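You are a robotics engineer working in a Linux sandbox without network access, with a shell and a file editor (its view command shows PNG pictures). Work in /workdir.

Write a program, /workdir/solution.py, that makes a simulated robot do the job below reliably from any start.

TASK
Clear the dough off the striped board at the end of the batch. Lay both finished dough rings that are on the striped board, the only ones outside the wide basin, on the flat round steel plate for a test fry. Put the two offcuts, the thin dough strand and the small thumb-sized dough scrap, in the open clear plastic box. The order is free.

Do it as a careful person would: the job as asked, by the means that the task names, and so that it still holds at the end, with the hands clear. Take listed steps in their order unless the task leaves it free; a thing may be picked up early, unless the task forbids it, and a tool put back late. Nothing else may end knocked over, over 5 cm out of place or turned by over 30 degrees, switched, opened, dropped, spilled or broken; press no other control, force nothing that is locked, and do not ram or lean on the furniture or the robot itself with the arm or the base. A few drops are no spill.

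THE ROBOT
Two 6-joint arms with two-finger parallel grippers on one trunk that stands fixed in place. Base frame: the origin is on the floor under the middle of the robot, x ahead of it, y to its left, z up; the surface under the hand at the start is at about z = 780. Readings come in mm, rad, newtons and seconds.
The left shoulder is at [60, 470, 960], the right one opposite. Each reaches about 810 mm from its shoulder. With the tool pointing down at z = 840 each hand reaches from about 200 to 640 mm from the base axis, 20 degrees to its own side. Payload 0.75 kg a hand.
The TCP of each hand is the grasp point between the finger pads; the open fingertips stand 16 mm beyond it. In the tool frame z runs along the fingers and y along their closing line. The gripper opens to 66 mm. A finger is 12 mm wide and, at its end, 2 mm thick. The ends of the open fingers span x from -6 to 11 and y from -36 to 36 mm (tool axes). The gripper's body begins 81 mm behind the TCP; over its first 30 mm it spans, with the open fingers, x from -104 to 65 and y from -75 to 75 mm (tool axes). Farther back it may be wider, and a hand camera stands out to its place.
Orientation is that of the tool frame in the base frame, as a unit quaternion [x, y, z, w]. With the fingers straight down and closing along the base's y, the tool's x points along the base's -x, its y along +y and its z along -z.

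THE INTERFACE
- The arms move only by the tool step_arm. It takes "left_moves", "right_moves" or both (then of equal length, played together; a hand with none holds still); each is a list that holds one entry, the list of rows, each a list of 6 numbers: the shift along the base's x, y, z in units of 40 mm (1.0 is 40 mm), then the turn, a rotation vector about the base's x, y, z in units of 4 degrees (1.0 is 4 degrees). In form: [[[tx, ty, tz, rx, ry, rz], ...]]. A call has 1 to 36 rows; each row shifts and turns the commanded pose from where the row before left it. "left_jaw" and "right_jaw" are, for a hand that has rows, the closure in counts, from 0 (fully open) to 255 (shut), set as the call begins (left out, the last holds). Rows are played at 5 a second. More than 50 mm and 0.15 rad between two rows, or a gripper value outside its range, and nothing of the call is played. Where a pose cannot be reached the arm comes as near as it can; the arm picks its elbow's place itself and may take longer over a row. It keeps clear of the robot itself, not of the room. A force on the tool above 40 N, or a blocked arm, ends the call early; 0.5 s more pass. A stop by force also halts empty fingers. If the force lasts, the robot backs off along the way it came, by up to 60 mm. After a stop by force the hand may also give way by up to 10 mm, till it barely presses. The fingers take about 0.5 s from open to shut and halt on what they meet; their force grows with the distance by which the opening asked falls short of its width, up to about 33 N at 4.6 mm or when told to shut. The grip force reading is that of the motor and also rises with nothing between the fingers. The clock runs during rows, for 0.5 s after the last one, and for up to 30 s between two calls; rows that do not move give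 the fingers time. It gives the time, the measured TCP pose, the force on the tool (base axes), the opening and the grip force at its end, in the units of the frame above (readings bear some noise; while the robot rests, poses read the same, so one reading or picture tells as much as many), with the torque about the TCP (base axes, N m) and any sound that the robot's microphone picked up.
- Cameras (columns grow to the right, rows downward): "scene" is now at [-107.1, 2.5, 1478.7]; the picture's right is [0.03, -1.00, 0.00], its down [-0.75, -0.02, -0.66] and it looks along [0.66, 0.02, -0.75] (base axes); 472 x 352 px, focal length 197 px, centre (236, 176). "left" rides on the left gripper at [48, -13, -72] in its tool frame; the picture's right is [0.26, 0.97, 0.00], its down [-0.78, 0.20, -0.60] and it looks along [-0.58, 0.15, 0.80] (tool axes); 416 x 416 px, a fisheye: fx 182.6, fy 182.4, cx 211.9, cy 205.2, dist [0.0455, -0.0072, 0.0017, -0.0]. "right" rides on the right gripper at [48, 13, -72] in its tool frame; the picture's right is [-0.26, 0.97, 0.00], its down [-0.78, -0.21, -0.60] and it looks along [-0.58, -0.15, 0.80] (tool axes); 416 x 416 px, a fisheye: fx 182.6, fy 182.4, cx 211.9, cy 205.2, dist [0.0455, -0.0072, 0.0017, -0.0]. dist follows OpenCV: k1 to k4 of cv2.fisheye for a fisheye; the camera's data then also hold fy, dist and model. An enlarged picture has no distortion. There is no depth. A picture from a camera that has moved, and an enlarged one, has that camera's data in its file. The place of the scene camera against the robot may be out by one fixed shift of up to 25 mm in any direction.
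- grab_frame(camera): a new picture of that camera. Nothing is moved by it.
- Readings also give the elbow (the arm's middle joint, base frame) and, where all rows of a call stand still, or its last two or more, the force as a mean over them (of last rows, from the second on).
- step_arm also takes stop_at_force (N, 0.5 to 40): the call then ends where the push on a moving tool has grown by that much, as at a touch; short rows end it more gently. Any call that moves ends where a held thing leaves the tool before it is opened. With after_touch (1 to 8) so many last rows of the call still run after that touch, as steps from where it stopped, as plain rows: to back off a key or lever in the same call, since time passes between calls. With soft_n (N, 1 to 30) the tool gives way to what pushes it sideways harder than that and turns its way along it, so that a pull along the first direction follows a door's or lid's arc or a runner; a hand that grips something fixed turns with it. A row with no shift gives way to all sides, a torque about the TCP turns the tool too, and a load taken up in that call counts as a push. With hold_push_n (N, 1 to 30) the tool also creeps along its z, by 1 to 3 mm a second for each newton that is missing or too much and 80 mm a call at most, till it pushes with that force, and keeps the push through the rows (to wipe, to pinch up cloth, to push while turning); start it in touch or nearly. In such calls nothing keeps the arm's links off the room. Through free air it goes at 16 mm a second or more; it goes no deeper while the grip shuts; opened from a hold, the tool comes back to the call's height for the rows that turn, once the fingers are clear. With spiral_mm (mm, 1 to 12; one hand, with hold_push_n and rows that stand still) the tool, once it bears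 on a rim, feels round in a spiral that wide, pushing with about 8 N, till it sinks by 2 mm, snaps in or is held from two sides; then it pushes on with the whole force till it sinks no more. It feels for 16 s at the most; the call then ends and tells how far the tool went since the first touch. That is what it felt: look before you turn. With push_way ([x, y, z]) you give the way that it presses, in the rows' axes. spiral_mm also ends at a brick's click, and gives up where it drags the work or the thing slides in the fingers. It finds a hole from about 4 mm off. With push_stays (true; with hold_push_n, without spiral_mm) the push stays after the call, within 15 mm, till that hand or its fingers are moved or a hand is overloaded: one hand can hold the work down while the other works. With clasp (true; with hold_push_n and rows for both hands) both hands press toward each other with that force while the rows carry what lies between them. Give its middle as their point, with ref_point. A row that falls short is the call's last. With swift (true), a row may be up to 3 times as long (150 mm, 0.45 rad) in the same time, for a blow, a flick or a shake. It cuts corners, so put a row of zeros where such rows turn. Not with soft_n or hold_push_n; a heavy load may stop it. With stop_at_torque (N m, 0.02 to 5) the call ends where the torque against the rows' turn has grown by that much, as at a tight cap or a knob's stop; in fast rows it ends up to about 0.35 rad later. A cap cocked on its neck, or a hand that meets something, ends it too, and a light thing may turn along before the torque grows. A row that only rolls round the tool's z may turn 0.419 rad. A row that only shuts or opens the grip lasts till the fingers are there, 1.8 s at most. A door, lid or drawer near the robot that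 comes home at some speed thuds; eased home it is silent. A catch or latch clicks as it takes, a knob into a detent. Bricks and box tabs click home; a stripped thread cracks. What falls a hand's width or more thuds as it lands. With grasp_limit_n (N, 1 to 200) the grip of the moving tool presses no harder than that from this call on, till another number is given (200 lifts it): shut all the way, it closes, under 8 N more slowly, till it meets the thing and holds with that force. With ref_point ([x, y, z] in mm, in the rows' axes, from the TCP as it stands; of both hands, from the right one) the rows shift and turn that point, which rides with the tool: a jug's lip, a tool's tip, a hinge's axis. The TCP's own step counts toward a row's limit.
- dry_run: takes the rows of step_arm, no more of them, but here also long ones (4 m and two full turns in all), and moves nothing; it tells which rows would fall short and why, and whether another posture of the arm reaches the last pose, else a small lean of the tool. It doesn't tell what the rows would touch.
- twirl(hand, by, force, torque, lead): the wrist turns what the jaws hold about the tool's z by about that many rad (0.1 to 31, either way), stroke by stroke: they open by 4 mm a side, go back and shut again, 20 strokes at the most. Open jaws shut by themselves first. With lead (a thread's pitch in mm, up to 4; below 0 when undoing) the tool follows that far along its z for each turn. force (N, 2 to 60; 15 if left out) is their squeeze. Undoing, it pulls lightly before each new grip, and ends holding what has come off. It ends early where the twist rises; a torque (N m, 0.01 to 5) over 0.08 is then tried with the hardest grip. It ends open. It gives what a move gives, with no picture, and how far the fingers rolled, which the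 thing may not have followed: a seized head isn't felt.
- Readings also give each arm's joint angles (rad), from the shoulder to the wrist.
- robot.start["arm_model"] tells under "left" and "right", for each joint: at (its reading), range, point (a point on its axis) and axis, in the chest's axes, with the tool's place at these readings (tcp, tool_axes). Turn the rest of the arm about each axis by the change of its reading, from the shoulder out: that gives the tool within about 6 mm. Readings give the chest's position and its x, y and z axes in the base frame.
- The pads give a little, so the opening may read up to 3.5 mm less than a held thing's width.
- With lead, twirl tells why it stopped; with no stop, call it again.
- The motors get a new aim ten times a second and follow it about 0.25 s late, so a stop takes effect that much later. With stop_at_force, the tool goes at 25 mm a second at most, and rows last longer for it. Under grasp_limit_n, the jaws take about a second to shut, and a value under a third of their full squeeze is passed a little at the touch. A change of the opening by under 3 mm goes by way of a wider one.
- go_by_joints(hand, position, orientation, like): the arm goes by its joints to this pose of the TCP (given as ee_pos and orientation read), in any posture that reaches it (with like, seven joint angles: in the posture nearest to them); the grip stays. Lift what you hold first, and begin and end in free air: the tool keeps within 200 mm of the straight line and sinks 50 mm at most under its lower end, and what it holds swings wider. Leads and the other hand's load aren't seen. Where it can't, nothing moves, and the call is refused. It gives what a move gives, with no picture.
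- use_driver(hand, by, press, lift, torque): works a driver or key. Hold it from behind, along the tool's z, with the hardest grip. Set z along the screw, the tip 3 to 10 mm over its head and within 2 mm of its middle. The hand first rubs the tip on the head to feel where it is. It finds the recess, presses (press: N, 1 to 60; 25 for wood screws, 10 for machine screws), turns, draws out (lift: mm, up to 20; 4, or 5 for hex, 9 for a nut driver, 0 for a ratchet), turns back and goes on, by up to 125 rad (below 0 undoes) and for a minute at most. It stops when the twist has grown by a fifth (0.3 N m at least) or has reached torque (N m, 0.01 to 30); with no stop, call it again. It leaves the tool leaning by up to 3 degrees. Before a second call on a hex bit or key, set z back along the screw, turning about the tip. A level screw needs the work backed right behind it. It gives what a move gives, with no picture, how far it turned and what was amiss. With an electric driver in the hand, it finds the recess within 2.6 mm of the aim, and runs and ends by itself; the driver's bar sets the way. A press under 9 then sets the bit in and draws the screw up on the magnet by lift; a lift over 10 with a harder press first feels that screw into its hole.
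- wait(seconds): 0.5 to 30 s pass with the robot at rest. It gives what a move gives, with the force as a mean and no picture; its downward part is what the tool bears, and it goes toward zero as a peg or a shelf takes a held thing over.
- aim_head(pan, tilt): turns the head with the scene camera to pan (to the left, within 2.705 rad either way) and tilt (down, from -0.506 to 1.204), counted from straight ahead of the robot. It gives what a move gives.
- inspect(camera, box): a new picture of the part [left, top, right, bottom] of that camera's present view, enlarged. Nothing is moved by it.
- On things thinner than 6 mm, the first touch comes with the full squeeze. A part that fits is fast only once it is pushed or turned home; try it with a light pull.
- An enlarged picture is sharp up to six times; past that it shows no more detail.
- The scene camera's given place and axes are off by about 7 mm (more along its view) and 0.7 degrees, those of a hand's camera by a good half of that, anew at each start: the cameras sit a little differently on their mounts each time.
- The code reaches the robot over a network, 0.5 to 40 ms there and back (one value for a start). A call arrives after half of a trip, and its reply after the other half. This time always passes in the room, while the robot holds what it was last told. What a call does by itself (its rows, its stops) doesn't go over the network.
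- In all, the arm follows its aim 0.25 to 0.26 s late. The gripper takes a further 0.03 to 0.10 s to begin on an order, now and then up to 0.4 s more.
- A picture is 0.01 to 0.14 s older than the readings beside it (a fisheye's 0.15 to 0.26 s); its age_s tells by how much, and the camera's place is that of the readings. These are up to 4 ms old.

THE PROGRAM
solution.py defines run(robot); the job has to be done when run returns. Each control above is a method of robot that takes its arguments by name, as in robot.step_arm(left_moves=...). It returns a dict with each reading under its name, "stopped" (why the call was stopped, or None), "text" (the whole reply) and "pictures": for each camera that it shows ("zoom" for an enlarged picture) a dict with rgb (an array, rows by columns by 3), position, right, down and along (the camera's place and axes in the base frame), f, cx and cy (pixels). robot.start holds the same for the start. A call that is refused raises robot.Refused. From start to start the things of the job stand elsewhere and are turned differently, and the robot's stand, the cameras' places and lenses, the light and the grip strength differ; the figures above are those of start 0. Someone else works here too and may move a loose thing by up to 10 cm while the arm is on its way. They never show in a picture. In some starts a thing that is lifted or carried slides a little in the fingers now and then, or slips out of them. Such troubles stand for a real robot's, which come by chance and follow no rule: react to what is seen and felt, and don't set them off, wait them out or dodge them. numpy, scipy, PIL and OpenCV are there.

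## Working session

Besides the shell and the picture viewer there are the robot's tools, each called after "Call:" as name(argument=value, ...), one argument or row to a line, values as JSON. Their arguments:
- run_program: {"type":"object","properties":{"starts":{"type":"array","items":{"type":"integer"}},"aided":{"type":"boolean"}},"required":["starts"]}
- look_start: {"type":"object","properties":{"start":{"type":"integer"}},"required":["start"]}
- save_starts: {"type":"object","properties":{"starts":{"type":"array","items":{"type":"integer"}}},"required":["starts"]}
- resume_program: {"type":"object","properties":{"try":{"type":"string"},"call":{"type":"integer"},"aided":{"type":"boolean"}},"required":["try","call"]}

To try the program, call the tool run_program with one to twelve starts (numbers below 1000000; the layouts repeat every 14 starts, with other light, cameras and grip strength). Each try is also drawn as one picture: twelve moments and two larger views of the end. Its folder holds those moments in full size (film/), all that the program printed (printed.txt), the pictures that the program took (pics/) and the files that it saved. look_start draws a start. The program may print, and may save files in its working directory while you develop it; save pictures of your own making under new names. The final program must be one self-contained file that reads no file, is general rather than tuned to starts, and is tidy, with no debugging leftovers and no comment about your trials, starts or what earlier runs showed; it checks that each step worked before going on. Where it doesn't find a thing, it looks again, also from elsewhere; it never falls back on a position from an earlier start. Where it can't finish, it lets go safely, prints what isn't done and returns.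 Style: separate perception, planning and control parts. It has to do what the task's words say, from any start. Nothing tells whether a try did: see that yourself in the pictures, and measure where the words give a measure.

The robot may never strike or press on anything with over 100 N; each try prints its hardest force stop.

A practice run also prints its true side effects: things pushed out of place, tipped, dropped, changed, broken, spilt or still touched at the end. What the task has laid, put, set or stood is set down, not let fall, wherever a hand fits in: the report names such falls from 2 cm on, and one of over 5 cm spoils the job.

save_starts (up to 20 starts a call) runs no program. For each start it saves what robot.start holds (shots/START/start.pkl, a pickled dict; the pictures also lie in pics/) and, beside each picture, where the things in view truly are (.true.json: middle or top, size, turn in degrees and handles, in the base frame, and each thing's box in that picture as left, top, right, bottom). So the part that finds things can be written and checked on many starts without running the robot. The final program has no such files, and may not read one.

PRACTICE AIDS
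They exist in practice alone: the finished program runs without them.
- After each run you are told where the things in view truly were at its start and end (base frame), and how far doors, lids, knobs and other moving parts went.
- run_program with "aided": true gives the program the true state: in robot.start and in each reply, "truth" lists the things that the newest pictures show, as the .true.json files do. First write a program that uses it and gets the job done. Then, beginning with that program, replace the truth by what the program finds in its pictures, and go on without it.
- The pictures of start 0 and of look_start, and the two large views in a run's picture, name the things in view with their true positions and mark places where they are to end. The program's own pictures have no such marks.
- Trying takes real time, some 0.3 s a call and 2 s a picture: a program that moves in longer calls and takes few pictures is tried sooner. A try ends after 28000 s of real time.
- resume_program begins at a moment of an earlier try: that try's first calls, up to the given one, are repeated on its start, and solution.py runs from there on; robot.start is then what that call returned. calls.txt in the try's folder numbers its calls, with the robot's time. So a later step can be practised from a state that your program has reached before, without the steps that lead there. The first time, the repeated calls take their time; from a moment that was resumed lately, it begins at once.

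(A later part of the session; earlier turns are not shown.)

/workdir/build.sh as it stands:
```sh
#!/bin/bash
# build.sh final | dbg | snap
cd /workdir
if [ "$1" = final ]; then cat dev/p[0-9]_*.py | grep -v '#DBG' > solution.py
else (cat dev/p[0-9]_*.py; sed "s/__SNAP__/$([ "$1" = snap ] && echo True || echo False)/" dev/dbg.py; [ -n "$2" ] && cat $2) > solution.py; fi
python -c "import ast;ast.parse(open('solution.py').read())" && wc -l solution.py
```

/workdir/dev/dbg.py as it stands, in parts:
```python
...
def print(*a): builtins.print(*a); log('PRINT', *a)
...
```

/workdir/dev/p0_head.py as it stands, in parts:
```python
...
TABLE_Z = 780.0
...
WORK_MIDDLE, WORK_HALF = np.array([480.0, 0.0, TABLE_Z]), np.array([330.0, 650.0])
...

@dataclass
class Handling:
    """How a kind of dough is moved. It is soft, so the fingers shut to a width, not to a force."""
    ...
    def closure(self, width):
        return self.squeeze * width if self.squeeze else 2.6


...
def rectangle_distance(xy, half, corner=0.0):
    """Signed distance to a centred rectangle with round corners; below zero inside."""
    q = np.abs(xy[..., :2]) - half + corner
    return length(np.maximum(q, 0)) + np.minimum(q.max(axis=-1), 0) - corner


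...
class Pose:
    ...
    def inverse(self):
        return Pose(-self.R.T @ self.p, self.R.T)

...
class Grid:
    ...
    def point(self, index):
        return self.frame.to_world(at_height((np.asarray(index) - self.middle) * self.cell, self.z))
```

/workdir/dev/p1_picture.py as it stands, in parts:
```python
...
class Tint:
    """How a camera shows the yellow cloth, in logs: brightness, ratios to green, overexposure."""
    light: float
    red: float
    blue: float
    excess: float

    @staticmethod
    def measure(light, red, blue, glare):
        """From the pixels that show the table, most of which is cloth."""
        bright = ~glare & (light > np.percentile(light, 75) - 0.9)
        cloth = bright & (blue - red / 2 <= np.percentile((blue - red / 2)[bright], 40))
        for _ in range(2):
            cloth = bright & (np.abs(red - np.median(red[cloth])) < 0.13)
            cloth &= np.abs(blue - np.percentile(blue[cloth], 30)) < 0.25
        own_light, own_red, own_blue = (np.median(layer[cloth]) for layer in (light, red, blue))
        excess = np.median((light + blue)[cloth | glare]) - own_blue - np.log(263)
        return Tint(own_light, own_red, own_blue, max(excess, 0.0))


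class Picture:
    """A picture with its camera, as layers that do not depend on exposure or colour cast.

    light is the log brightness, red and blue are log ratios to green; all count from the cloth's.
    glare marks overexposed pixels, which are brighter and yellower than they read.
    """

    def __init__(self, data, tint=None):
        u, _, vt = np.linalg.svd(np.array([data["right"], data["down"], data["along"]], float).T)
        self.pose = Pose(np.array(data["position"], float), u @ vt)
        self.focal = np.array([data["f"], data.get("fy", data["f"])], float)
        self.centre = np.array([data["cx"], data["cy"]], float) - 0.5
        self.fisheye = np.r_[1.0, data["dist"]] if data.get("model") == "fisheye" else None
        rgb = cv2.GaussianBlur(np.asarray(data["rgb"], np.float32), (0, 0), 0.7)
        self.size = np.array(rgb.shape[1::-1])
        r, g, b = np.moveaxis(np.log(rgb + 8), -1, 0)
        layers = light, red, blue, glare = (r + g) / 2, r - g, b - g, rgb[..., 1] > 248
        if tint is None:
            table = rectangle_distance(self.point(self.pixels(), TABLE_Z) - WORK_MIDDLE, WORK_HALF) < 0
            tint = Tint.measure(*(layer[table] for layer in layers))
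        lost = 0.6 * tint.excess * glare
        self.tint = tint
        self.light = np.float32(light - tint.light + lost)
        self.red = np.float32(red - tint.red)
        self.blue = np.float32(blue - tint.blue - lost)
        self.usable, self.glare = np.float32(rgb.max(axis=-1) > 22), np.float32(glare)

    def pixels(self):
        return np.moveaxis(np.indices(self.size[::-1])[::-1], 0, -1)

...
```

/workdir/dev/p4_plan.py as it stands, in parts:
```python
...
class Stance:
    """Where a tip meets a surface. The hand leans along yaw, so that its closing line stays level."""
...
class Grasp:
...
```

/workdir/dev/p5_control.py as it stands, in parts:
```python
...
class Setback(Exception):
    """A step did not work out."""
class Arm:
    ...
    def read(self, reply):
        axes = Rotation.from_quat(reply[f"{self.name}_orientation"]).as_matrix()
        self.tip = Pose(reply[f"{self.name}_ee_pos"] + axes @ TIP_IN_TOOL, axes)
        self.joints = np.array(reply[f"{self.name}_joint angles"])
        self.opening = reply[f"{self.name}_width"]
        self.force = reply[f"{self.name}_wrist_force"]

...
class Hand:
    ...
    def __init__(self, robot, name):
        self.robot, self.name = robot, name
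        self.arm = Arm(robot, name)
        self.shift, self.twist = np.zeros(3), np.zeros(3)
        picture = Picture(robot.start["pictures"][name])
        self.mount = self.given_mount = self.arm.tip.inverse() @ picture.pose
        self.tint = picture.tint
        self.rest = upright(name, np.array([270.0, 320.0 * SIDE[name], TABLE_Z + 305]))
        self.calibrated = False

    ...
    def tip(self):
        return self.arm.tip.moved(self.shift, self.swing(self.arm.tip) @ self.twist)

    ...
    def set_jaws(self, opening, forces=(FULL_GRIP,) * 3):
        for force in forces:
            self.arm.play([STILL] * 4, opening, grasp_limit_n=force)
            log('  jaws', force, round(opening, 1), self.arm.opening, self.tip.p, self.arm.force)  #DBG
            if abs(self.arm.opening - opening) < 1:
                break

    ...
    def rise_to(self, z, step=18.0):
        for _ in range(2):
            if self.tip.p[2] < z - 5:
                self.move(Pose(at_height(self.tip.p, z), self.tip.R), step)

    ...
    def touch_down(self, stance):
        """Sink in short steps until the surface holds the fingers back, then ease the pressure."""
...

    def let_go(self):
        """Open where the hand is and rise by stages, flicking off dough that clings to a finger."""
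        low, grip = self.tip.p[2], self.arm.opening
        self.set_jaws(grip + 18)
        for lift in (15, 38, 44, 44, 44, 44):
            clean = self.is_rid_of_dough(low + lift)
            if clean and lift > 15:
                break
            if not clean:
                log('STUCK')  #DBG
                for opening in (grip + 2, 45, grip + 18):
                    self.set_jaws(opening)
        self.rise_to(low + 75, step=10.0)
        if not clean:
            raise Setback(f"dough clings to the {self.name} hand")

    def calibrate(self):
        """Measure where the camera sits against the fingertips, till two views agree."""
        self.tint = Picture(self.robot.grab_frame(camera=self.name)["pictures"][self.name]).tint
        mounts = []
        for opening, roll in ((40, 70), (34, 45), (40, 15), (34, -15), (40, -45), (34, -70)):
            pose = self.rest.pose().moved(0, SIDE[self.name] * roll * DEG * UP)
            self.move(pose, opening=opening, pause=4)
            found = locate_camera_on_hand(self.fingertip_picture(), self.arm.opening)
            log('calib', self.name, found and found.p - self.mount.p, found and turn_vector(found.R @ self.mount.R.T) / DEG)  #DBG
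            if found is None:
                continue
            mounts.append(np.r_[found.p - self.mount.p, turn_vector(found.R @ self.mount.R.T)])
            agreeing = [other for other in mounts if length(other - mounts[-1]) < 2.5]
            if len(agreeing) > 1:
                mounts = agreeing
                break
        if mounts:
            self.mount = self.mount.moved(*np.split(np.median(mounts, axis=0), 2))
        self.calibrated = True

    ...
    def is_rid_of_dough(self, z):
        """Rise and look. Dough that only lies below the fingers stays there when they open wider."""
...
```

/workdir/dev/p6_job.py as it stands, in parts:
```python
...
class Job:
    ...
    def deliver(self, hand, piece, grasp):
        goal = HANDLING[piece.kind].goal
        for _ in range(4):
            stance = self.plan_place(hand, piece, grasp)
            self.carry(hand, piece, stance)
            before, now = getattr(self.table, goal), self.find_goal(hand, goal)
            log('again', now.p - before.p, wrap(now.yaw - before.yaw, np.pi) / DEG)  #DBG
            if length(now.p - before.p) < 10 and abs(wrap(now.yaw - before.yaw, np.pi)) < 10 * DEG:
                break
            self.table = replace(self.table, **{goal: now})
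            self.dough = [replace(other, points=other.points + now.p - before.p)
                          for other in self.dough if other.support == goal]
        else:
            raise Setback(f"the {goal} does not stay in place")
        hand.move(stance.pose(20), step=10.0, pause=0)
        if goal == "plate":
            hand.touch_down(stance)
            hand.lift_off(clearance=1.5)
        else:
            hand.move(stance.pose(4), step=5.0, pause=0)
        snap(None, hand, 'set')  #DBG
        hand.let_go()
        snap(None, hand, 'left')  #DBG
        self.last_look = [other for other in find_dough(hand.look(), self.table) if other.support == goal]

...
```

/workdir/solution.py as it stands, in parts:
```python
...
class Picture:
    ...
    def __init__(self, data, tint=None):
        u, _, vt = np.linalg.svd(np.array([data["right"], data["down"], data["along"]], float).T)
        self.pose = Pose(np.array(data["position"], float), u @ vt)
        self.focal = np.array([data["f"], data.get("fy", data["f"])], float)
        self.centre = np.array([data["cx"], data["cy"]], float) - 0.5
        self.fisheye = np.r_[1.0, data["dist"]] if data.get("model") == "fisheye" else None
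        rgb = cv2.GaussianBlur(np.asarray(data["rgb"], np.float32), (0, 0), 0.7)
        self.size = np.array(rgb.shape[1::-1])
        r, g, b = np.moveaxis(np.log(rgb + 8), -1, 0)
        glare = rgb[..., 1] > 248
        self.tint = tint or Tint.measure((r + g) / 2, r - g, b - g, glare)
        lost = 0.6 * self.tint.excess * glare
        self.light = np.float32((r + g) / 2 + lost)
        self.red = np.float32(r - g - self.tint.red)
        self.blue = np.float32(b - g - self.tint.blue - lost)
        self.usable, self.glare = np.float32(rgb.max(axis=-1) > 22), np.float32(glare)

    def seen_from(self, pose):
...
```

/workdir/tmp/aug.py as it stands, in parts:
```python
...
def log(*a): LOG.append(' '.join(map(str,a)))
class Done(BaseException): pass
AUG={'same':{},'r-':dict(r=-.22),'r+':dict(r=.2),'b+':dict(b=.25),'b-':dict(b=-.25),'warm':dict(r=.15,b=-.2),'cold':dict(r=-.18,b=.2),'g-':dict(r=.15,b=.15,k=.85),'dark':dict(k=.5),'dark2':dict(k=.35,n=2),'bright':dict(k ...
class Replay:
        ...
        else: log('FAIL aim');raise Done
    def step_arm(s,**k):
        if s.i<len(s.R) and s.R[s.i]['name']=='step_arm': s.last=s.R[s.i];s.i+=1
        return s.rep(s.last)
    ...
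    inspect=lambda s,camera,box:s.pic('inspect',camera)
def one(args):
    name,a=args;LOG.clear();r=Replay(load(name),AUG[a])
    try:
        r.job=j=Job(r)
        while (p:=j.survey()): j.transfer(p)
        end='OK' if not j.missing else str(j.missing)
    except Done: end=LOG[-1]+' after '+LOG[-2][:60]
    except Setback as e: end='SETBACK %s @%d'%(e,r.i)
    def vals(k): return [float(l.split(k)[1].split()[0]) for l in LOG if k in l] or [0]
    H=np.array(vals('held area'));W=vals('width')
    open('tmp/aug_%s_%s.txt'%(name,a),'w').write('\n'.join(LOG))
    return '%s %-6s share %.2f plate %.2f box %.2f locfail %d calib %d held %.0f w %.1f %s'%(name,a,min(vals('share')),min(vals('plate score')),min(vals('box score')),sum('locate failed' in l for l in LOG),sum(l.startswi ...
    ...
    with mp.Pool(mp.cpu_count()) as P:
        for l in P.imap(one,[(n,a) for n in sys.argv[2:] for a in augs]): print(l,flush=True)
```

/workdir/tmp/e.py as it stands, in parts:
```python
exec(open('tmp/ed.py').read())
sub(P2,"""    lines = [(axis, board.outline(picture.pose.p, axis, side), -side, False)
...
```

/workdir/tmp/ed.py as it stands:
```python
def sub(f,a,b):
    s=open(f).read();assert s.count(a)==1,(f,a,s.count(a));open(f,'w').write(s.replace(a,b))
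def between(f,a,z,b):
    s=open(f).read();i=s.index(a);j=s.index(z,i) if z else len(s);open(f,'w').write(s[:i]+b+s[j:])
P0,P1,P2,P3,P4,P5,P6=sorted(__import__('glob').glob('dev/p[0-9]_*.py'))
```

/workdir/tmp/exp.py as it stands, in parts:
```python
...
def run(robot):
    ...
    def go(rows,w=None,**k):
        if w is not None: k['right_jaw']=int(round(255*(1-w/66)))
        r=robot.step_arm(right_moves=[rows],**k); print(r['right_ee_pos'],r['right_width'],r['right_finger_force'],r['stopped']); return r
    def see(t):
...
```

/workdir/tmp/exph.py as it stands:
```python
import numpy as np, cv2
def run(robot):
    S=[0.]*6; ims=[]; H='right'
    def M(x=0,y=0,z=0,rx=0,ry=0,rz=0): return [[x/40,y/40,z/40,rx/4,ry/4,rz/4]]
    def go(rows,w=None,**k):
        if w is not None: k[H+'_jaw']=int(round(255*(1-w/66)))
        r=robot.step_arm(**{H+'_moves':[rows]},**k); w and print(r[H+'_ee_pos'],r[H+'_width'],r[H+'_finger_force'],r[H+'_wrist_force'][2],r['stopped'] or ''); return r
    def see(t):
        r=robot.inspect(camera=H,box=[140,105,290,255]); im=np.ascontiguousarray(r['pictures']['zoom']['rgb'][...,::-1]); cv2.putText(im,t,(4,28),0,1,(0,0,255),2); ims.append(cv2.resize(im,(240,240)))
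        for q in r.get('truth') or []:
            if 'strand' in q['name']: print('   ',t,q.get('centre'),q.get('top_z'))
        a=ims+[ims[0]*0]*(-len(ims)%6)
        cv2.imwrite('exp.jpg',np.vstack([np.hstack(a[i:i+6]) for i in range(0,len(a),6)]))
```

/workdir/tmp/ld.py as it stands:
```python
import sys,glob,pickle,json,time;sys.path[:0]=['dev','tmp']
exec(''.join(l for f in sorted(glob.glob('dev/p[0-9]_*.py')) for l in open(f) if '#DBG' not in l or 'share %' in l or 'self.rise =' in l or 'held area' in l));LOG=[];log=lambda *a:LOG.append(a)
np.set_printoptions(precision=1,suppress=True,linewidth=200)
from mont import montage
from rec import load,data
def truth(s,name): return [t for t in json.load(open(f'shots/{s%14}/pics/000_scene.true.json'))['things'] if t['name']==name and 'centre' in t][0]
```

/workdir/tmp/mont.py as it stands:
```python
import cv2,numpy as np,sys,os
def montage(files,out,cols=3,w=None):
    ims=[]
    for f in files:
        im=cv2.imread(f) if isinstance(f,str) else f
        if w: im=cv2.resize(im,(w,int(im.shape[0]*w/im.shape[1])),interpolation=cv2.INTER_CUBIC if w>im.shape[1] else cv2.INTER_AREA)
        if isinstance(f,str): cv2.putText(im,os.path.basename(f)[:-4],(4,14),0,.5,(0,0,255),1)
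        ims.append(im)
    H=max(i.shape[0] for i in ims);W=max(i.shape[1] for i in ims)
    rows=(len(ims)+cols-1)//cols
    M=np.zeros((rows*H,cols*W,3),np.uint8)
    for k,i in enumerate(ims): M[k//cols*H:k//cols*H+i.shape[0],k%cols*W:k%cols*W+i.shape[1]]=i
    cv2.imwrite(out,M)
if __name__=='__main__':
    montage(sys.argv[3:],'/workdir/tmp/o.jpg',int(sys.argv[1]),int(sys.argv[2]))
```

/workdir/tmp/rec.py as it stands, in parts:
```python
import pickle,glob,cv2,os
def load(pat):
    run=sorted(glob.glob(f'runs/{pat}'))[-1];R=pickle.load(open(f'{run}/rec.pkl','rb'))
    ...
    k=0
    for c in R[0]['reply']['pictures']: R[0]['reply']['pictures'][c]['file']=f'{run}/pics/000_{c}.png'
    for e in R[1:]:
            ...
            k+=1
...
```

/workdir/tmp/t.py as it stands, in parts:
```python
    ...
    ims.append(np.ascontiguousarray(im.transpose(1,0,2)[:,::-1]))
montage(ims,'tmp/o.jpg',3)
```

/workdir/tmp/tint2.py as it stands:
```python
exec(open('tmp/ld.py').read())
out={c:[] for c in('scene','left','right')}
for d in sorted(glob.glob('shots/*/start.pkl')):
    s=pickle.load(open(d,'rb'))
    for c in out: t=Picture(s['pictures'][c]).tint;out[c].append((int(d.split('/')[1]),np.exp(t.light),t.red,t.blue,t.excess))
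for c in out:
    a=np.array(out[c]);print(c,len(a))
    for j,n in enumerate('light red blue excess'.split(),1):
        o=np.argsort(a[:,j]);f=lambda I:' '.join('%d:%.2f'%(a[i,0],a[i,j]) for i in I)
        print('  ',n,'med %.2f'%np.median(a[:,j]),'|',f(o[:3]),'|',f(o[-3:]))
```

```bash
cd /workdir && python - <<'EOF'
exec(open('tmp/ed.py').read())
between(P1,"    light: float\n","        own_light,",'''    light: float = 0.0
    red: float = 0.0
    blue: float = 0.0
    excess: float = 0.0

    @staticmethod
    def measure(light, red, blue, glare):
        """From the pixels that show the table, where the cloth is the one large yellow thing."""
        bright, yellow = ~glare & (light > np.percentile(light, 75) - 0.9), -blue - red / 2
        if not bright.any():
            return Tint()
        cloth = bright & (yellow >= min(0.35, np.percentile(yellow[bright], 90)))
        for _ in range(2):
            cloth = (bright & (np.abs(red - np.median(red[cloth])) < 0.13)
                     & (np.abs(blue - np.median(blue[cloth])) < 0.25))
''')
sub(P5,'''        picture = Picture(robot.start["pictures"][name])
        self.mount = self.given_mount = self.arm.tip.inverse() @ picture.pose
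        self.tint = picture.tint
''','''        self.tint = Tint()
        camera = Picture(robot.start["pictures"][name], self.tint).pose
        self.mount = self.given_mount = self.arm.tip.inverse() @ camera
''')
EOF
sed -i 's/^class Done/snap=lambda *a:0\nclass Done/' tmp/aug.py; python tmp/tint2.py | grep -v 'red\|light'; time OMP_NUM_THREADS=1 python tmp/aug.py all 033_start314
```

```text
scene 214
   blue med -0.59 | 464:-0.70 496:-0.69 476:-0.69 | 417:-0.50 227:-0.49 261:-0.49
   excess med 0.00 | 0:0.00 1:0.00 10:0.00 | 8:0.00 90:0.00 459:0.02
left 214
   blue med -0.57 | 496:-0.67 258:-0.66 214:-0.65 | 257:-0.45 13:-0.42 450:-0.41
   excess med 0.00 | 0:0.00 1:0.00 10:0.00 | 223:0.12 453:0.14 257:0.17
right 214
   blue med -0.54 | 220:-0.68 496:-0.68 486:-0.64 | 461:-0.35 434:-0.33 6:-0.22
   excess med 0.00 | 0:0.00 1:0.00 10:0.00 | 19:0.10 407:0.11 6:0.18
033_start314 same   share 0.87 plate 0.80 box 0.74 locfail 0 calib 4 held 1554 w 18.8 OK
033_start314 r-     share 0.89 plate 0.80 box 0.89 locfail 0 calib 4 held 673 w 18.8 DESYNC 124 grab_frame right after   mv r 2 [488.4 -84.5 813.9] err [ 4.6 -0.5 -9.6] [ 0.4 -0.5
033_start314 r+     share 0.87 plate 0.79 box 0.73 locfail 0 calib 4 held 1558 w 18.8 OK
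033_start314 b+     share 0.86 plate 0.80 box 0.89 locfail 0 calib 4 held 683 w 19.1 DESYNC 124 grab_frame right after   mv r 2 [487.2 -84.2 813.7] err [ 5.8 -0.8 -9.4] [ 0.3 -1.4
033_start314 b-     share 0.89 plate 0.80 box 0.90 locfail 0 calib 4 held 658 w 18.6 DESYNC 124 grab_frame right after   mv r 2 [489.4 -84.6 814. ] err [ 3.6 -0.4 -9.8] [ 0.5 -0.5
033_start314 warm   share 0.86 plate 0.79 box 0.74 locfail 0 calib 4 held 1503 w 18.5 OK
033_start314 cold   share 0.86 plate 0.80 box 0.89 locfail 0 calib 4 held 682 w 19.0 DESYNC 124 grab_frame right after   mv r 2 [487.3 -84.2 813.7] err [ 5.7 -0.8 -9.4] [ 0.3 -1.4
033_start314 g-     share 0.87 plate 0.80 box 0.89 locfail 0 calib 4 held 672 w 18.8 DESYNC 124 grab_frame right after   mv r 2 [487.4 -84.2 813.7] err [ 5.6 -0.8 -9.4] [ 0.3 -1.5
033_start314 dark   share 0.89 plate 0.81 box 0.85 locfail 0 calib 4 held 837 w 17.5 DESYNC 148 inspect scene after TABLE [500.5 -63.8] [358.4 215.8] [ 274.6 -196.1] 97 rise -1
033_start314 dark2  share 0.93 plate 0.89 box 0.88 locfail 0 calib 4 held 0 w 24.3 DESYNC 36 grab_frame left after   mv l 7 [431.6  57.5 810.8] err [78.9  1.1 -9.2] [-9.2 -7.2
033_start314 bright share 0.84 plate 0.78 box 0.72 locfail 0 calib 4 held 1616 w 19.1 OK
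033_start314 blur   share 0.85 plate 0.78 box 0.89 locfail 0 calib 4 held 662 w 18.8 DESYNC 124 grab_frame right after   mv r 3 [489.7 -84.5 814. ] err [ 3.4 -0.5 -9.8] [ 0.5 -0.5
033_start314 noise  share 0.80 plate 0.80 box 0.89 locfail 0 calib 4 held 671 w 19.0 DESYNC 124 grab_frame right after   mv r 3 [489.6 -84.5 814. ] err [ 3.5 -0.5 -9.7] [ 0.6 -0.4
real	1m36.154s
user	2m49.935s
sys	0m4.830s
```

```bash
cd /workdir && python - <<'EOF'
exec(open('tmp/ed.py').read())
between(P1,"@dataclass\nclass Tint:","class Picture:",'''def log_layers(rgb):
    """Log brightness, and the log ratios of red and blue to green."""
    r, g, b = np.moveaxis(np.log(rgb), -1, 0)
    return (r + g) / 2, r - g, b - g


@dataclass
class Tint:
    """How a camera shows the yellow cloth: its log layers, and its log overexposure."""
    light: float = 5.3
    red: float = 0.05
    blue: float = -0.56
    excess: float = 0.0

    @staticmethod
    def measure(rgb, glare):
        """From the pixels that show the table, where the cloth is the one large yellow thing."""
        light, red, blue = log_layers(rgb + 6)
        bright, yellow = ~glare & (light > np.percentile(light, 75) - 0.9), -blue - red / 2
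        if not bright.any():
            return Tint()
        cloth = bright & (yellow >= min(0.35, np.percentile(yellow[bright], 90)))
        for _ in range(2):
            cloth = (bright & (np.abs(red - np.median(red[cloth])) < 0.13)
                     & (np.abs(blue - np.median(blue[cloth])) < 0.2))
        own_light, own_red, own_blue = (np.median(layer[cloth]) for layer in (light, red, blue))
        excess = np.median((light + blue)[cloth | glare]) - own_blue - np.log(261)
        return Tint(own_light, own_red, own_blue, max(excess, 0.0))


''')
between(P1,"        r, g, b = np.moveaxis(np.log(rgb + 8)","        self.light =",'''        glare = rgb[..., 1] > 248
        if tint is None:
            table = rectangle_distance(self.point(self.pixels(), TABLE_Z) - WORK_MIDDLE, WORK_HALF) < 0
            tint = Tint.measure(rgb[table], glare[table])
        light, red, blue = log_layers(rgb + 0.04 * np.exp(tint.light))
        lost = 0.6 * tint.excess * glare
        self.tint = tint
''')
sub(P1,"np.float32(rgb.max(axis=-1) > 22), np.float32(glare)","np.float32(rgb.max(axis=-1) > 0.11 * np.exp(tint.light)), np.float32(glare)")
sub('tmp/aug.py',"    try:\n        r.job","""    f='tmp/plans_%s.pkl'%name;plans=[] if a=='same' else pickle.load(open(f,'rb'))
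    def pg(self,hand,piece):
        if a!='same':
            g=plans.pop(0);return g and Grasp(Stance(*g[:3]),*g[3:])
        g=real(self,hand,piece);plans.append(g and (g.stance.point,g.stance.yaw,g.stance.lean,g.width,g.cost));pickle.dump(plans,open(f,'wb'));return g
    Job.plan_grasp=pg
    try:
        r.job""")
sub('tmp/aug.py',"def one(","real=Job.plan_grasp\ndef one(")
sub('tmp/aug.py',"for a in augs]): print(l,flush=True)","for a in augs if a!='same']): print(l,flush=True)")
sub('tmp/aug.py',"        for l in P.imap(one,[(n,a)","        for l in P.imap(one,[(n,'same') for n in sys.argv[2:]]): print(l,flush=True)\n        for l in P.imap(one,[(n,a)")
EOF
python tmp/tint2.py | grep -v 'red\|light'; time OMP_NUM_THREADS=1 python tmp/aug.py all 033_start314 033_start218 033_start310 | cut -c10-
```

```text
scene 214
   blue med -0.61 | 464:-0.72 496:-0.71 476:-0.71 | 417:-0.51 227:-0.50 261:-0.50
   excess med 0.00 | 0:0.00 1:0.00 10:0.00 | 8:0.00 90:0.00 459:0.02
left 214
   blue med -0.58 | 496:-0.68 258:-0.67 214:-0.67 | 269:-0.47 13:-0.43 450:-0.42
   excess med 0.00 | 0:0.00 1:0.00 10:0.00 | 223:0.14 453:0.17 257:0.25
right 214
   blue med -0.56 | 496:-0.70 220:-0.70 273:-0.66 | 471:-0.41 434:-0.36 6:-0.27
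   excess med 0.00 | 0:0.00 1:0.00 10:0.00 | 19:0.11 407:0.14 6:0.25
314 same   share 0.87 plate 0.78 box 0.88 locfail 0 calib 4 held 665 w 18.7 DESYNC 124 grab_frame right after   mv r 2 [489.4 -84.6 813.9] err [ 3.6 -0.4 -9.6] [ 0.4 -0.5
218 same   share 0.82 plate 0.77 box 0.76 locfail 0 calib 4 held 1747 w 18.7 OK
310 same   share 0.97 plate 0.78 box 0.85 locfail 0 calib 4 held 280 w 22.8 DESYNC 68 grab_frame right after   mv r 23 [480.6 -35.4 915.8] err [-213.  -285.4  186.5] [-1
314 r-     share 0.86 plate 0.79 box 0.89 locfail 0 calib 4 held 671 w 18.8 DESYNC 124 grab_frame right after   mv r 2 [489.5 -84.5 813.9] err [ 3.5 -0.5 -9.6] [ 0.3 -0.4
314 r+     share 0.86 plate 0.77 box 0.88 locfail 0 calib 4 held 661 w 18.7 DESYNC 124 grab_frame right after   mv r 2 [489.5 -84.7 813.8] err [ 3.6 -0.3 -9.5] [ 0.3 -0.4
314 b+     share 0.86 plate 0.79 box 0.89 locfail 0 calib 4 held 679 w 18.9 DESYNC 124 grab_frame right after   mv r 2 [489.3 -84.5 813.8] err [ 3.7 -0.5 -9.5] [ 0.3 -0.4
314 b-     share 0.89 plate 0.78 box 0.88 locfail 0 calib 4 held 642 w 18.6 DESYNC 124 grab_frame right after   mv r 2 [489.6 -84.6 814. ] err [ 3.5 -0.4 -9.8] [ 0.5 -0.5
314 warm   share 0.89 plate 0.77 box 0.88 locfail 0 calib 4 held 643 w 18.5 DESYNC 124 grab_frame right after   mv r 2 [489.5 -84.6 814. ] err [ 3.5 -0.4 -9.7] [ 0.4 -0.5
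314 cold   share 0.87 plate 0.79 box 0.89 locfail 0 calib 4 held 679 w 18.9 DESYNC 124 grab_frame right after   mv r 2 [489.3 -84.5 813.9] err [ 3.7 -0.5 -9.6] [ 0.4 -0.5
314 g-     share 0.87 plate 0.79 box 0.89 locfail 0 calib 4 held 670 w 18.8 DESYNC 124 grab_frame right after   mv r 2 [489.3 -84.6 813.8] err [ 3.7 -0.4 -9.5] [ 0.4 -0.4
314 dark   share 0.87 plate 0.82 box 0.90 locfail 0 calib 4 held 669 w 18.9 DESYNC 124 grab_frame right after   mv r 2 [489.2 -84.5 813.9] err [ 3.8 -0.5 -9.6] [ 0.5 -0.5
314 dark2  share 0.84 plate 0.83 box 0.86 locfail 0 calib 4 held 674 w 19.1 DESYNC 124 grab_frame right after   mv r 2 [489.1 -84.4 813.9] err [ 3.9 -0.6 -9.6] [ 0.5 -0.5
314 bright share 0.86 plate 0.77 box 0.87 locfail 0 calib 4 held 686 w 18.9 DESYNC 124 grab_frame right after   mv r 2 [489.6 -84.5 814.1] err [ 3.5 -0.5 -9.8] [ 0.6 -0.5
314 blur   share 0.85 plate 0.76 box 0.88 locfail 0 calib 4 held 652 w 18.6 DESYNC 124 grab_frame right after   mv r 2 [489.3 -84.6 814.1] err [ 3.8 -0.4 -9.8] [ 0.5 -0.5
314 noise  share 0.80 plate 0.79 box 0.88 locfail 0 calib 4 held 661 w 18.8 DESYNC 124 grab_frame right after   mv r 2 [489.4 -84.4 814. ] err [ 3.7 -0.6 -9.8] [ 0.6 -0.4
218 r-     share 0.82 plate 0.77 box 0.76 locfail 0 calib 4 held 1752 w 18.7 OK
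218 r+     share 0.82 plate 0.77 box 0.76 locfail 0 calib 4 held 1739 w 18.6 OK
218 b+     share 0.82 plate 0.78 box 0.76 locfail 0 calib 4 held 1786 w 18.9 OK
218 b-     share 0.82 plate 0.78 box 0.76 locfail 0 calib 4 held 1687 w 18.2 OK
218 warm   share 0.82 plate 0.77 box 0.76 locfail 0 calib 4 held 1687 w 18.2 OK
218 cold   share 0.82 plate 0.77 box 0.76 locfail 0 calib 4 held 1778 w 18.9 OK
218 g-     share 0.82 plate 0.77 box 0.77 locfail 0 calib 4 held 1772 w 18.8 OK
218 dark   share 0.82 plate 0.81 box 0.77 locfail 0 calib 4 held 1756 w 18.8 OK
218 dark2  share 0.81 plate 0.83 box 0.68 locfail 0 calib 4 held 1756 w 19.0 OK
218 bright share 0.82 plate 0.76 box 0.75 locfail 0 calib 4 held 1773 w 18.7 OK
218 blur   share 0.80 plate 0.76 box 0.75 locfail 0 calib 4 held 1728 w 18.6 OK
218 noise  share 0.81 plate 0.76 box 0.75 locfail 0 calib 4 held 1726 w 18.8 OK
310 r-     share 0.97 plate 0.78 box 0.86 locfail 0 calib 4 held 282 w 22.8 DESYNC 68 grab_frame right after   mv r 23 [480.7 -35.5 915.9] err [-213.1 -285.4  186.5] [-1
310 r+     share 0.94 plate 0.88 box 0.85 locfail 0 calib 4 held 0 w 21.4 DESYNC 37 grab_frame right after   mv r 2 [563.2 -32.9 817.2] err [-1.1 -0.5 -5.8] [  0.3   0
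310 b+     share 0.97 plate 0.79 box 0.85 locfail 0 calib 4 held 283 w 23.0 DESYNC 68 grab_frame right after   mv r 23 [480.4 -35.3 915.8] err [-212.7 -285.5  186.5] [-1
310 b-     share 0.97 plate 0.77 box 0.85 locfail 0 calib 4 held 274 w 22.5 DESYNC 68 grab_frame right after   mv r 23 [480.9 -35.5 915.9] err [-213.2 -285.3  186.4] [-1
310 warm   share 0.94 plate 0.77 box 0.84 locfail 0 calib 4 held 235 w 22.1 DESYNC 68 grab_frame right after   mv r 23 [480.5 -34.9 915.8] err [-212.8 -285.9  186.5] [-1
310 cold   share 0.97 plate 0.79 box 0.86 locfail 0 calib 4 held 283 w 22.9 DESYNC 68 grab_frame right after   mv r 23 [480.5 -35.4 915.8] err [-212.9 -285.4  186.5] [-1
310 g-     share 0.97 plate 0.78 box 0.85 locfail 0 calib 4 held 283 w 23.2 DESYNC 68 grab_frame right after   mv r 23 [480.  -35.2 915.7] err [-212.3 -285.6  186.6] [-1
310 dark   share 0.97 plate 0.81 box 0.86 locfail 0 calib 4 held 282 w 23.2 DESYNC 68 grab_frame right after   mv r 23 [480.4 -35.3 915.7] err [-212.8 -285.5  186.6] [-1
310 dark2  share 0.96 plate 0.82 box 0.82 locfail 0 calib 4 held 282 w 23.2 DESYNC 68 grab_frame right after   mv r 23 [480.2 -35.  915.6] err [-212.5 -285.8  186.7] [-1
310 bright share 0.90 plate 0.76 box 0.73 locfail 0 calib 4 held 289 w 23.0 DESYNC 68 grab_frame right after   mv r 23 [481.1 -36.  916.2] err [-213.5 -284.8  186.1] [-1
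310 blur   share 0.94 plate 0.77 box 0.85 locfail 0 calib 4 held 278 w 22.9 DESYNC 68 grab_frame right after   mv r 23 [480.5 -35.7 915.9] err [-212.8 -285.2  186.5] [-1
310 noise  share 0.94 plate 0.77 box 0.83 locfail 0 calib 4 held 279 w 23.0 DESYNC 68 grab_frame right after   mv r 23 [480.5 -35.2 915.7] err [-212.9 -285.6  186.6] [-1
real	3m46.730s
user	7m9.575s
sys	0m11.867s
```

```bash
cd /workdir && python - <<'EOF'
exec(open('tmp/ld.py').read())
ims=[]
for run,a,b in (('033_start313',118,134),('033_start311',120,137),('033_start313',200,240)):
  R=load(run)
  for i in [i for i in range(a,min(b,len(R))) if R[i]['tag']=='hold'][:4]:
        im=cv2.imread(R[i]['file']);h=im.shape[0];im=cv2.resize(im[int(.15*h):int(.75*h),int(.2*h):int(.8*h)],(400,400),interpolation=cv2.INTER_CUBIC)
        im=np.uint8(255*(im/255)**.7)
        cv2.putText(im,f"{run[9:]}:{i}",(4,28),0,1,(0,0,255),2);ims.append(im)
montage(ims,'tmp/o.jpg',4,340)
R=load('033_start313')
for i in range(112,131): 
  if R[i]['name']=='step_arm': print(i,{k:v for k,v in R[i]['kw'].items() if 'moves' not in k},R[i]['reply'].get('right_width'),R[i]['reply'].get('right_finger_force'),R[i]['reply'].get('right_ee_pos'),R[i]['reply'].get('right_wrist_force')[2])
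EOF
```

```text
112 {'right_jaw': 166} 23.0 0.0 [536.3, -77.0, 832.8] 5.4
114 {} 23.0 0.0 [534.0, -77.5, 820.5] 1.7
115 {} 23.0 0.0 [533.5, -77.6, 818.4] 3.8
116 {} 22.8 0.0 [533.6, -77.8, 817.4] 5.3
117 {} 22.8 0.1 [533.9, -77.3, 817.3] 6.2
118 {} 22.6 0.0 [533.9, -76.9, 817.2] 7.0
119 {} 22.6 0.1 [534.0, -76.8, 817.2] 4.8
120 {} 23.0 0.1 [533.1, -77.7, 817.4] -0.3
121 {'grasp_limit_n': 7, 'right_jaw': 245} 2.1 0.1 [533.1, -77.4, 817.5] 2.2
122 {} 2.1 0.1 [537.7, -72.9, 928.3] -7.5
124 {} 2.1 0.2 [364.6, -213.5, 937.8] -3.6
127 {} 2.1 0.1 [360.3, -212.3, 822.9] 5.4
128 {} 2.1 0.0 [366.0, -210.1, 808.0] 4.6
129 {'grasp_limit_n': 200, 'right_jaw': 177} 19.9 0.0 [367.3, -209.3, 807.8] 2.9
130 {} 19.9 0.0 [367.7, -209.5, 823.3] -9.8
```

View /workdir/tmp/o.jpg

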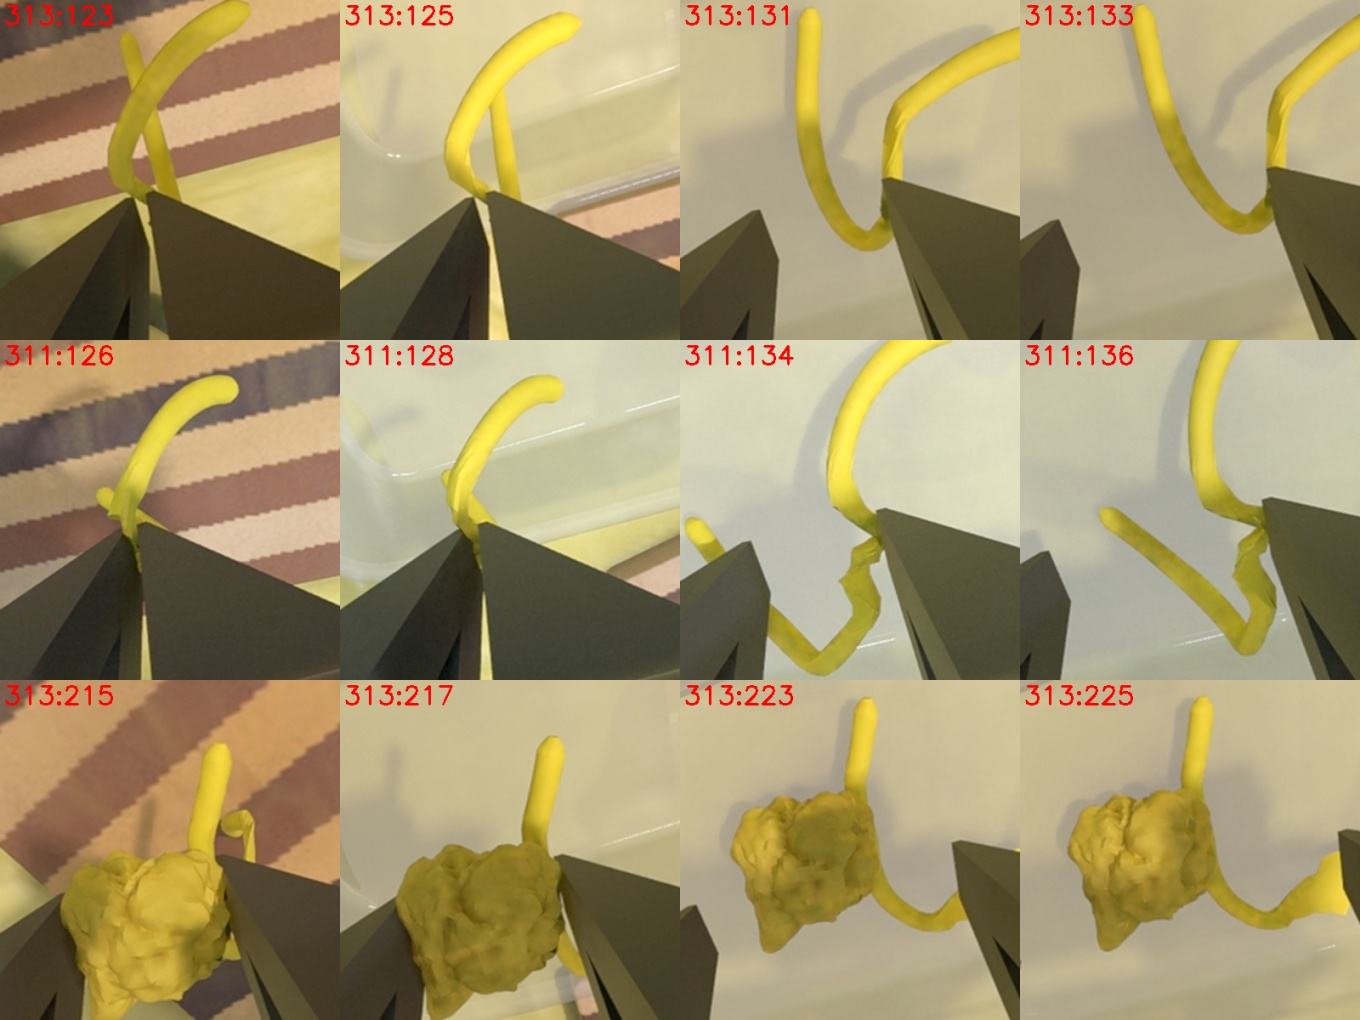

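```bash
cd /workdir && cat >> tmp/exph.py <<'EOF'
    def to(z,f=10):
        r=go([S])
        for _ in range(8):
            d=z-r['right_ee_pos'][2]
            if abs(d)<1 or d<0 and r['right_wrist_force'][2]>f: break
            n=int(abs(d)/8)+1; r=go(M(z=d/n)*n+[S])
        print('at',r['right_ee_pos'],r['right_wrist_force'][2])
EOF
cat tmp/exph.py > solution.py; cat >> solution.py <<'EOF'
    to(802,8); see('down'); to(835); see('up')
    to(802,8); go([S]*4,36); see('wide'); to(835); see('up')
    to(802,8); go([S]*4,10); see('narrow'); go([S]*4,30); to(835); see('up')
EOF
```

```text
(no output)
```

Call:
resume_program(
  try="033_start313",
  call=130,
  aided=true,
)

```text
start 313: the program ran to its end; ended at 183 s after 27 calls; force stops 0; side effects: none; picture: runs/039_start313/film.png
truly, at the start (base frame, mm): dough ring middle [560.0, 60.0, 798.0]; steel plate top [400.0, 220.0, 784.0], turned -90.0 degrees; dough ring middle [480.0, 60.0, 798.0]; dough strand middle [541.0, -90.0, 798.0]; food box middle [362.0, -204.0, 810.0], turned -89.0 degrees; dough scrap middle [498.0, -171.0, 804.0]; steel plate middle [400.0, 220.0, 792.0], turned -90.0 degrees; striped board middle [540.0, -57.0, 788.0], turned -90.0 degrees; pail lid middle [601.0, 469.0, 1048.0], turned -90.0 degrees
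truly, at the end (base frame, mm): dough ring middle [376.0, 230.0, 786.0]; steel plate top [400.0, 220.0, 784.0], turned -90.0 degrees; dough ring middle [430.0, 220.0, 786.0]; dough strand middle [366.0, -193.0, 787.0]; food box middle [361.0, -205.0, 810.0], turned -89.0 degrees; striped board middle [540.0, -57.0, 788.0], turned -90.0 degrees; lid middle [400.0, -520.0, 798.0], turned -90.0 degrees; steel plate middle [400.0, 220.0, 792.0], turned -90.0 degrees; pail lid middle [601.0, 469.0, 1048.0], turned -90.0 degrees; dough lump middle [780.0, -162.0, 812.0]; steel mixing bowl middle [785.0, -202.0, 821.0], turned -90.0 degrees; white pail middle [601.0, 469.0, 916.0], turned -90.0 degrees; bottle cap middle [340.0, 750.0, 1028.0], turned -90.0 degrees
truly, parts that move: pail handle turns from 0 (shut) to 200 (open) degrees: -0 at the start, -0 to -0 on the way, -0 at the end
at [372.9, -204.1, 802.2] 6.5
    down [361.0, -197.0, 786.0] 791.0
at [368.5, -210.3, 835.2] -10.0
    up [359.0, -202.0, 802.0] 820.0
at [374.4, -204.0, 802.7] 6.4
[374.1, -204.8, 801.7] 35.9 0.1 5.5 
    wide [367.0, -191.0, 786.0] 793.0
at [368.9, -210.4, 835.2] -10.5
    up [363.0, -193.0, 803.0] 819.0
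at [373.2, -205.4, 802.8] 6.8
[373.0, -206.7, 801.6] 10.1 0.1 6.4 
    narrow [368.0, -198.0, 787.0] 793.0
[373.3, -206.2, 800.9] 30.0 0.3 8.8 
at [368.7, -211.1, 834.8] -10.1
    up [366.0, -193.0, 787.0] 790.0
```

View /workdir/runs/034_start313/exp.jpg

```text
The path /workdir/runs/034_start313/exp.jpg does not exist. Please provide a valid path.
```

```bash
cd /workdir && cat tmp/exph.py > solution.py; cat >> solution.py <<'EOF'
    see('down'); go([S]*4,12,grasp_limit_n=7); see('12'); go([S]*4,7); see('7'); go([S]*4,3.6); see('3.6')
    go(M(z=6)*3+[S]); see('lift'); go(M(z=10)*6+[S]); see('up'); go((M(y=20)+M(y=-20))*3+[S]); see('shaken'); robot.wait(seconds=10); see('waited')
    to(822); go([S]*4,20,grasp_limit_n=200); see('open'); to(850); see('left')
EOF
```

```text
(no output)
```

Call:
resume_program(
  try="033_start313",
  call=120,
  aided=true,
)

```text
start 313: the program ran to its end; ended at 175 s after 31 calls; force stops 0; side effects: none; picture: runs/040_start313/film.png
truly, at the start (base frame, mm): dough ring middle [560.0, 60.0, 798.0]; steel plate top [400.0, 220.0, 784.0], turned -90.0 degrees; dough ring middle [480.0, 60.0, 798.0]; dough strand middle [541.0, -90.0, 798.0]; food box middle [362.0, -204.0, 810.0], turned -89.0 degrees; dough scrap middle [498.0, -171.0, 804.0]; steel plate middle [400.0, 220.0, 792.0], turned -90.0 degrees; striped board middle [540.0, -57.0, 788.0], turned -90.0 degrees; pail lid middle [601.0, 469.0, 1048.0], turned -90.0 degrees
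truly, at the end (base frame, mm): dough ring middle [376.0, 230.0, 786.0]; steel plate top [400.0, 220.0, 784.0], turned -90.0 degrees; dough ring middle [430.0, 220.0, 786.0]; dough strand middle [538.0, -71.0, 800.0]; food box middle [362.0, -204.0, 810.0], turned -89.0 degrees; dough scrap middle [498.0, -171.0, 804.0]; striped board middle [540.0, -57.0, 788.0], turned -90.0 degrees; hanging ring middle [537.0, 105.0, 785.0], turned to -0.4 degrees (shut -1.0, open 100.0); dough lump middle [780.0, -162.0, 812.0]; steel mixing bowl middle [785.0, -202.0, 821.0], turned -90.0 degrees; steel plate middle [400.0, 220.0, 792.0], turned -90.0 degrees; pail lid middle [601.0, 469.0, 1048.0], turned -90.0 degrees; white pail middle [601.0, 469.0, 916.0], turned -90.0 degrees; bottle cap middle [340.0, 750.0, 1028.0], turned -90.0 degrees
truly, parts that move: pail handle turns from 0 (shut) to 200 (open) degrees: -0 at the start, -0 to -0 on the way, -0 at the end; hanging ring turns from -1 (shut) to 100 (open) degrees: -0.4 at the start, -0.4 to -0.4 on the way, -0.4 at the end
    down [541.0, -90.0, 798.0] 800.0
[533.2, -77.5, 817.3] 16.0 0.0 1.8 
    12 [541.0, -90.0, 798.0] 800.0
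[533.2, -77.4, 817.3] 8.2 0.0 1.9 
    7 [541.0, -90.0, 798.0] 800.0
[533.2, -77.2, 817.3] 3.0 0.1 1.7 
    3.6 [541.0, -91.0, 798.0] 800.0
    lift [540.0, -91.0, 799.0] 803.0
    up [537.0, -84.0, 829.0] 851.0
    shaken [536.0, -82.0, 832.0] 856.0
    waited [535.0, -81.0, 833.0] 859.0
at [533.2, -76.0, 821.3] 0.8
[533.3, -75.9, 821.5] 19.9 0.1 0.9 
    open [539.0, -70.0, 799.0] 804.0
at [531.6, -78.5, 850.2] -9.0
    left [538.0, -71.0, 800.0] 808.0
```

```bash
cd /workdir && cp $(ls -t runs/*/exp.jpg | head -1) tmp/o.jpg
```

```text
(no output)
```

View /workdir/tmp/o.jpg

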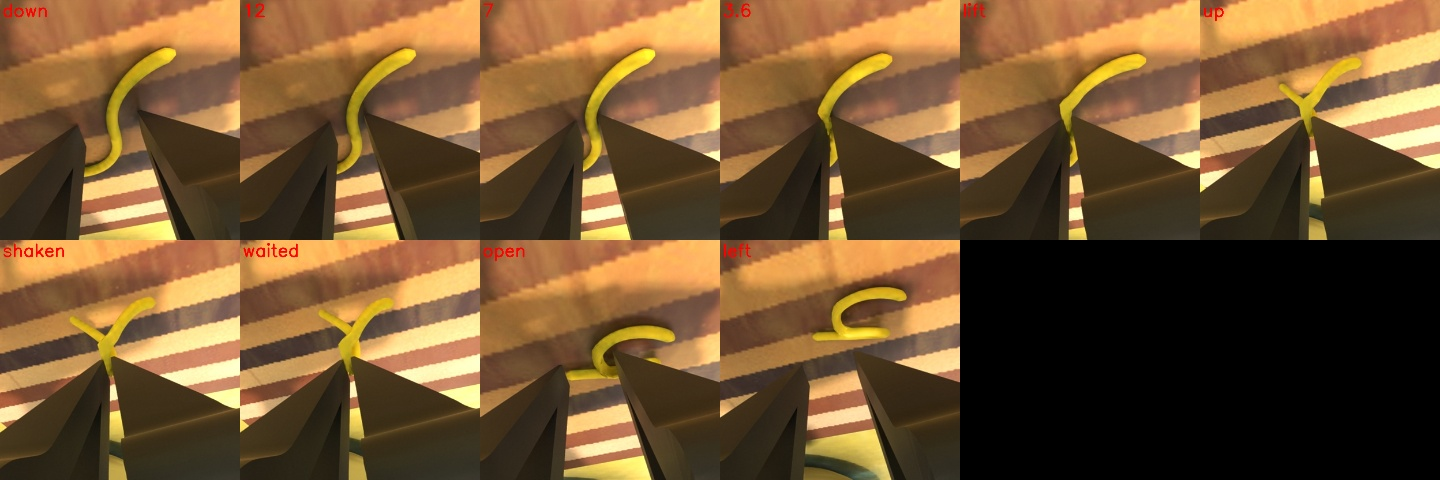

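```bash
cd /workdir && python - <<'EOF'
exec(open('tmp/ed.py').read())
sub(P0,"else 2.6","else 3.3")
between(P5,"    def let_go(","    def calibrate(",'''    def let_go(self, stance):
        """Open just above a stance, and leave once no dough clings to a finger."""
        def dab():
            self.touch_down(stance)
            for opening in (grip + 7, grip + 28):
                self.set_jaws(opening)

        def flick():
            self.rise_to(low + 42, step=6.0)
            for opening in (grip + 1, 45):
                self.set_jaws(opening)

        low, grip = self.tip.p[2], self.arm.opening
        for remedy in (dab, flick) * 4 + (None,):
            self.set_jaws(grip + 18)
            clean = self.is_rid_of_dough(low + 34)
            if clean or not remedy:
                break
            log('STUCK')  #DBG
            self.set_jaws(grip + 18)
            remedy()
        self.rise_to(low + 75, step=10.0)
        if not clean:
            raise Setback(f"dough clings to the {self.name} hand")

''')
s=open(P6).read()
s=s.replace("        hand.let_go()\n        snap","        hand.let_go(stance)\n        snap").replace("hand.let_go()","hand.let_go(grasp.stance)")
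open(P6,'w').write(s)
EOF
./build.sh dbg
```

```text
1449 solution.py
```

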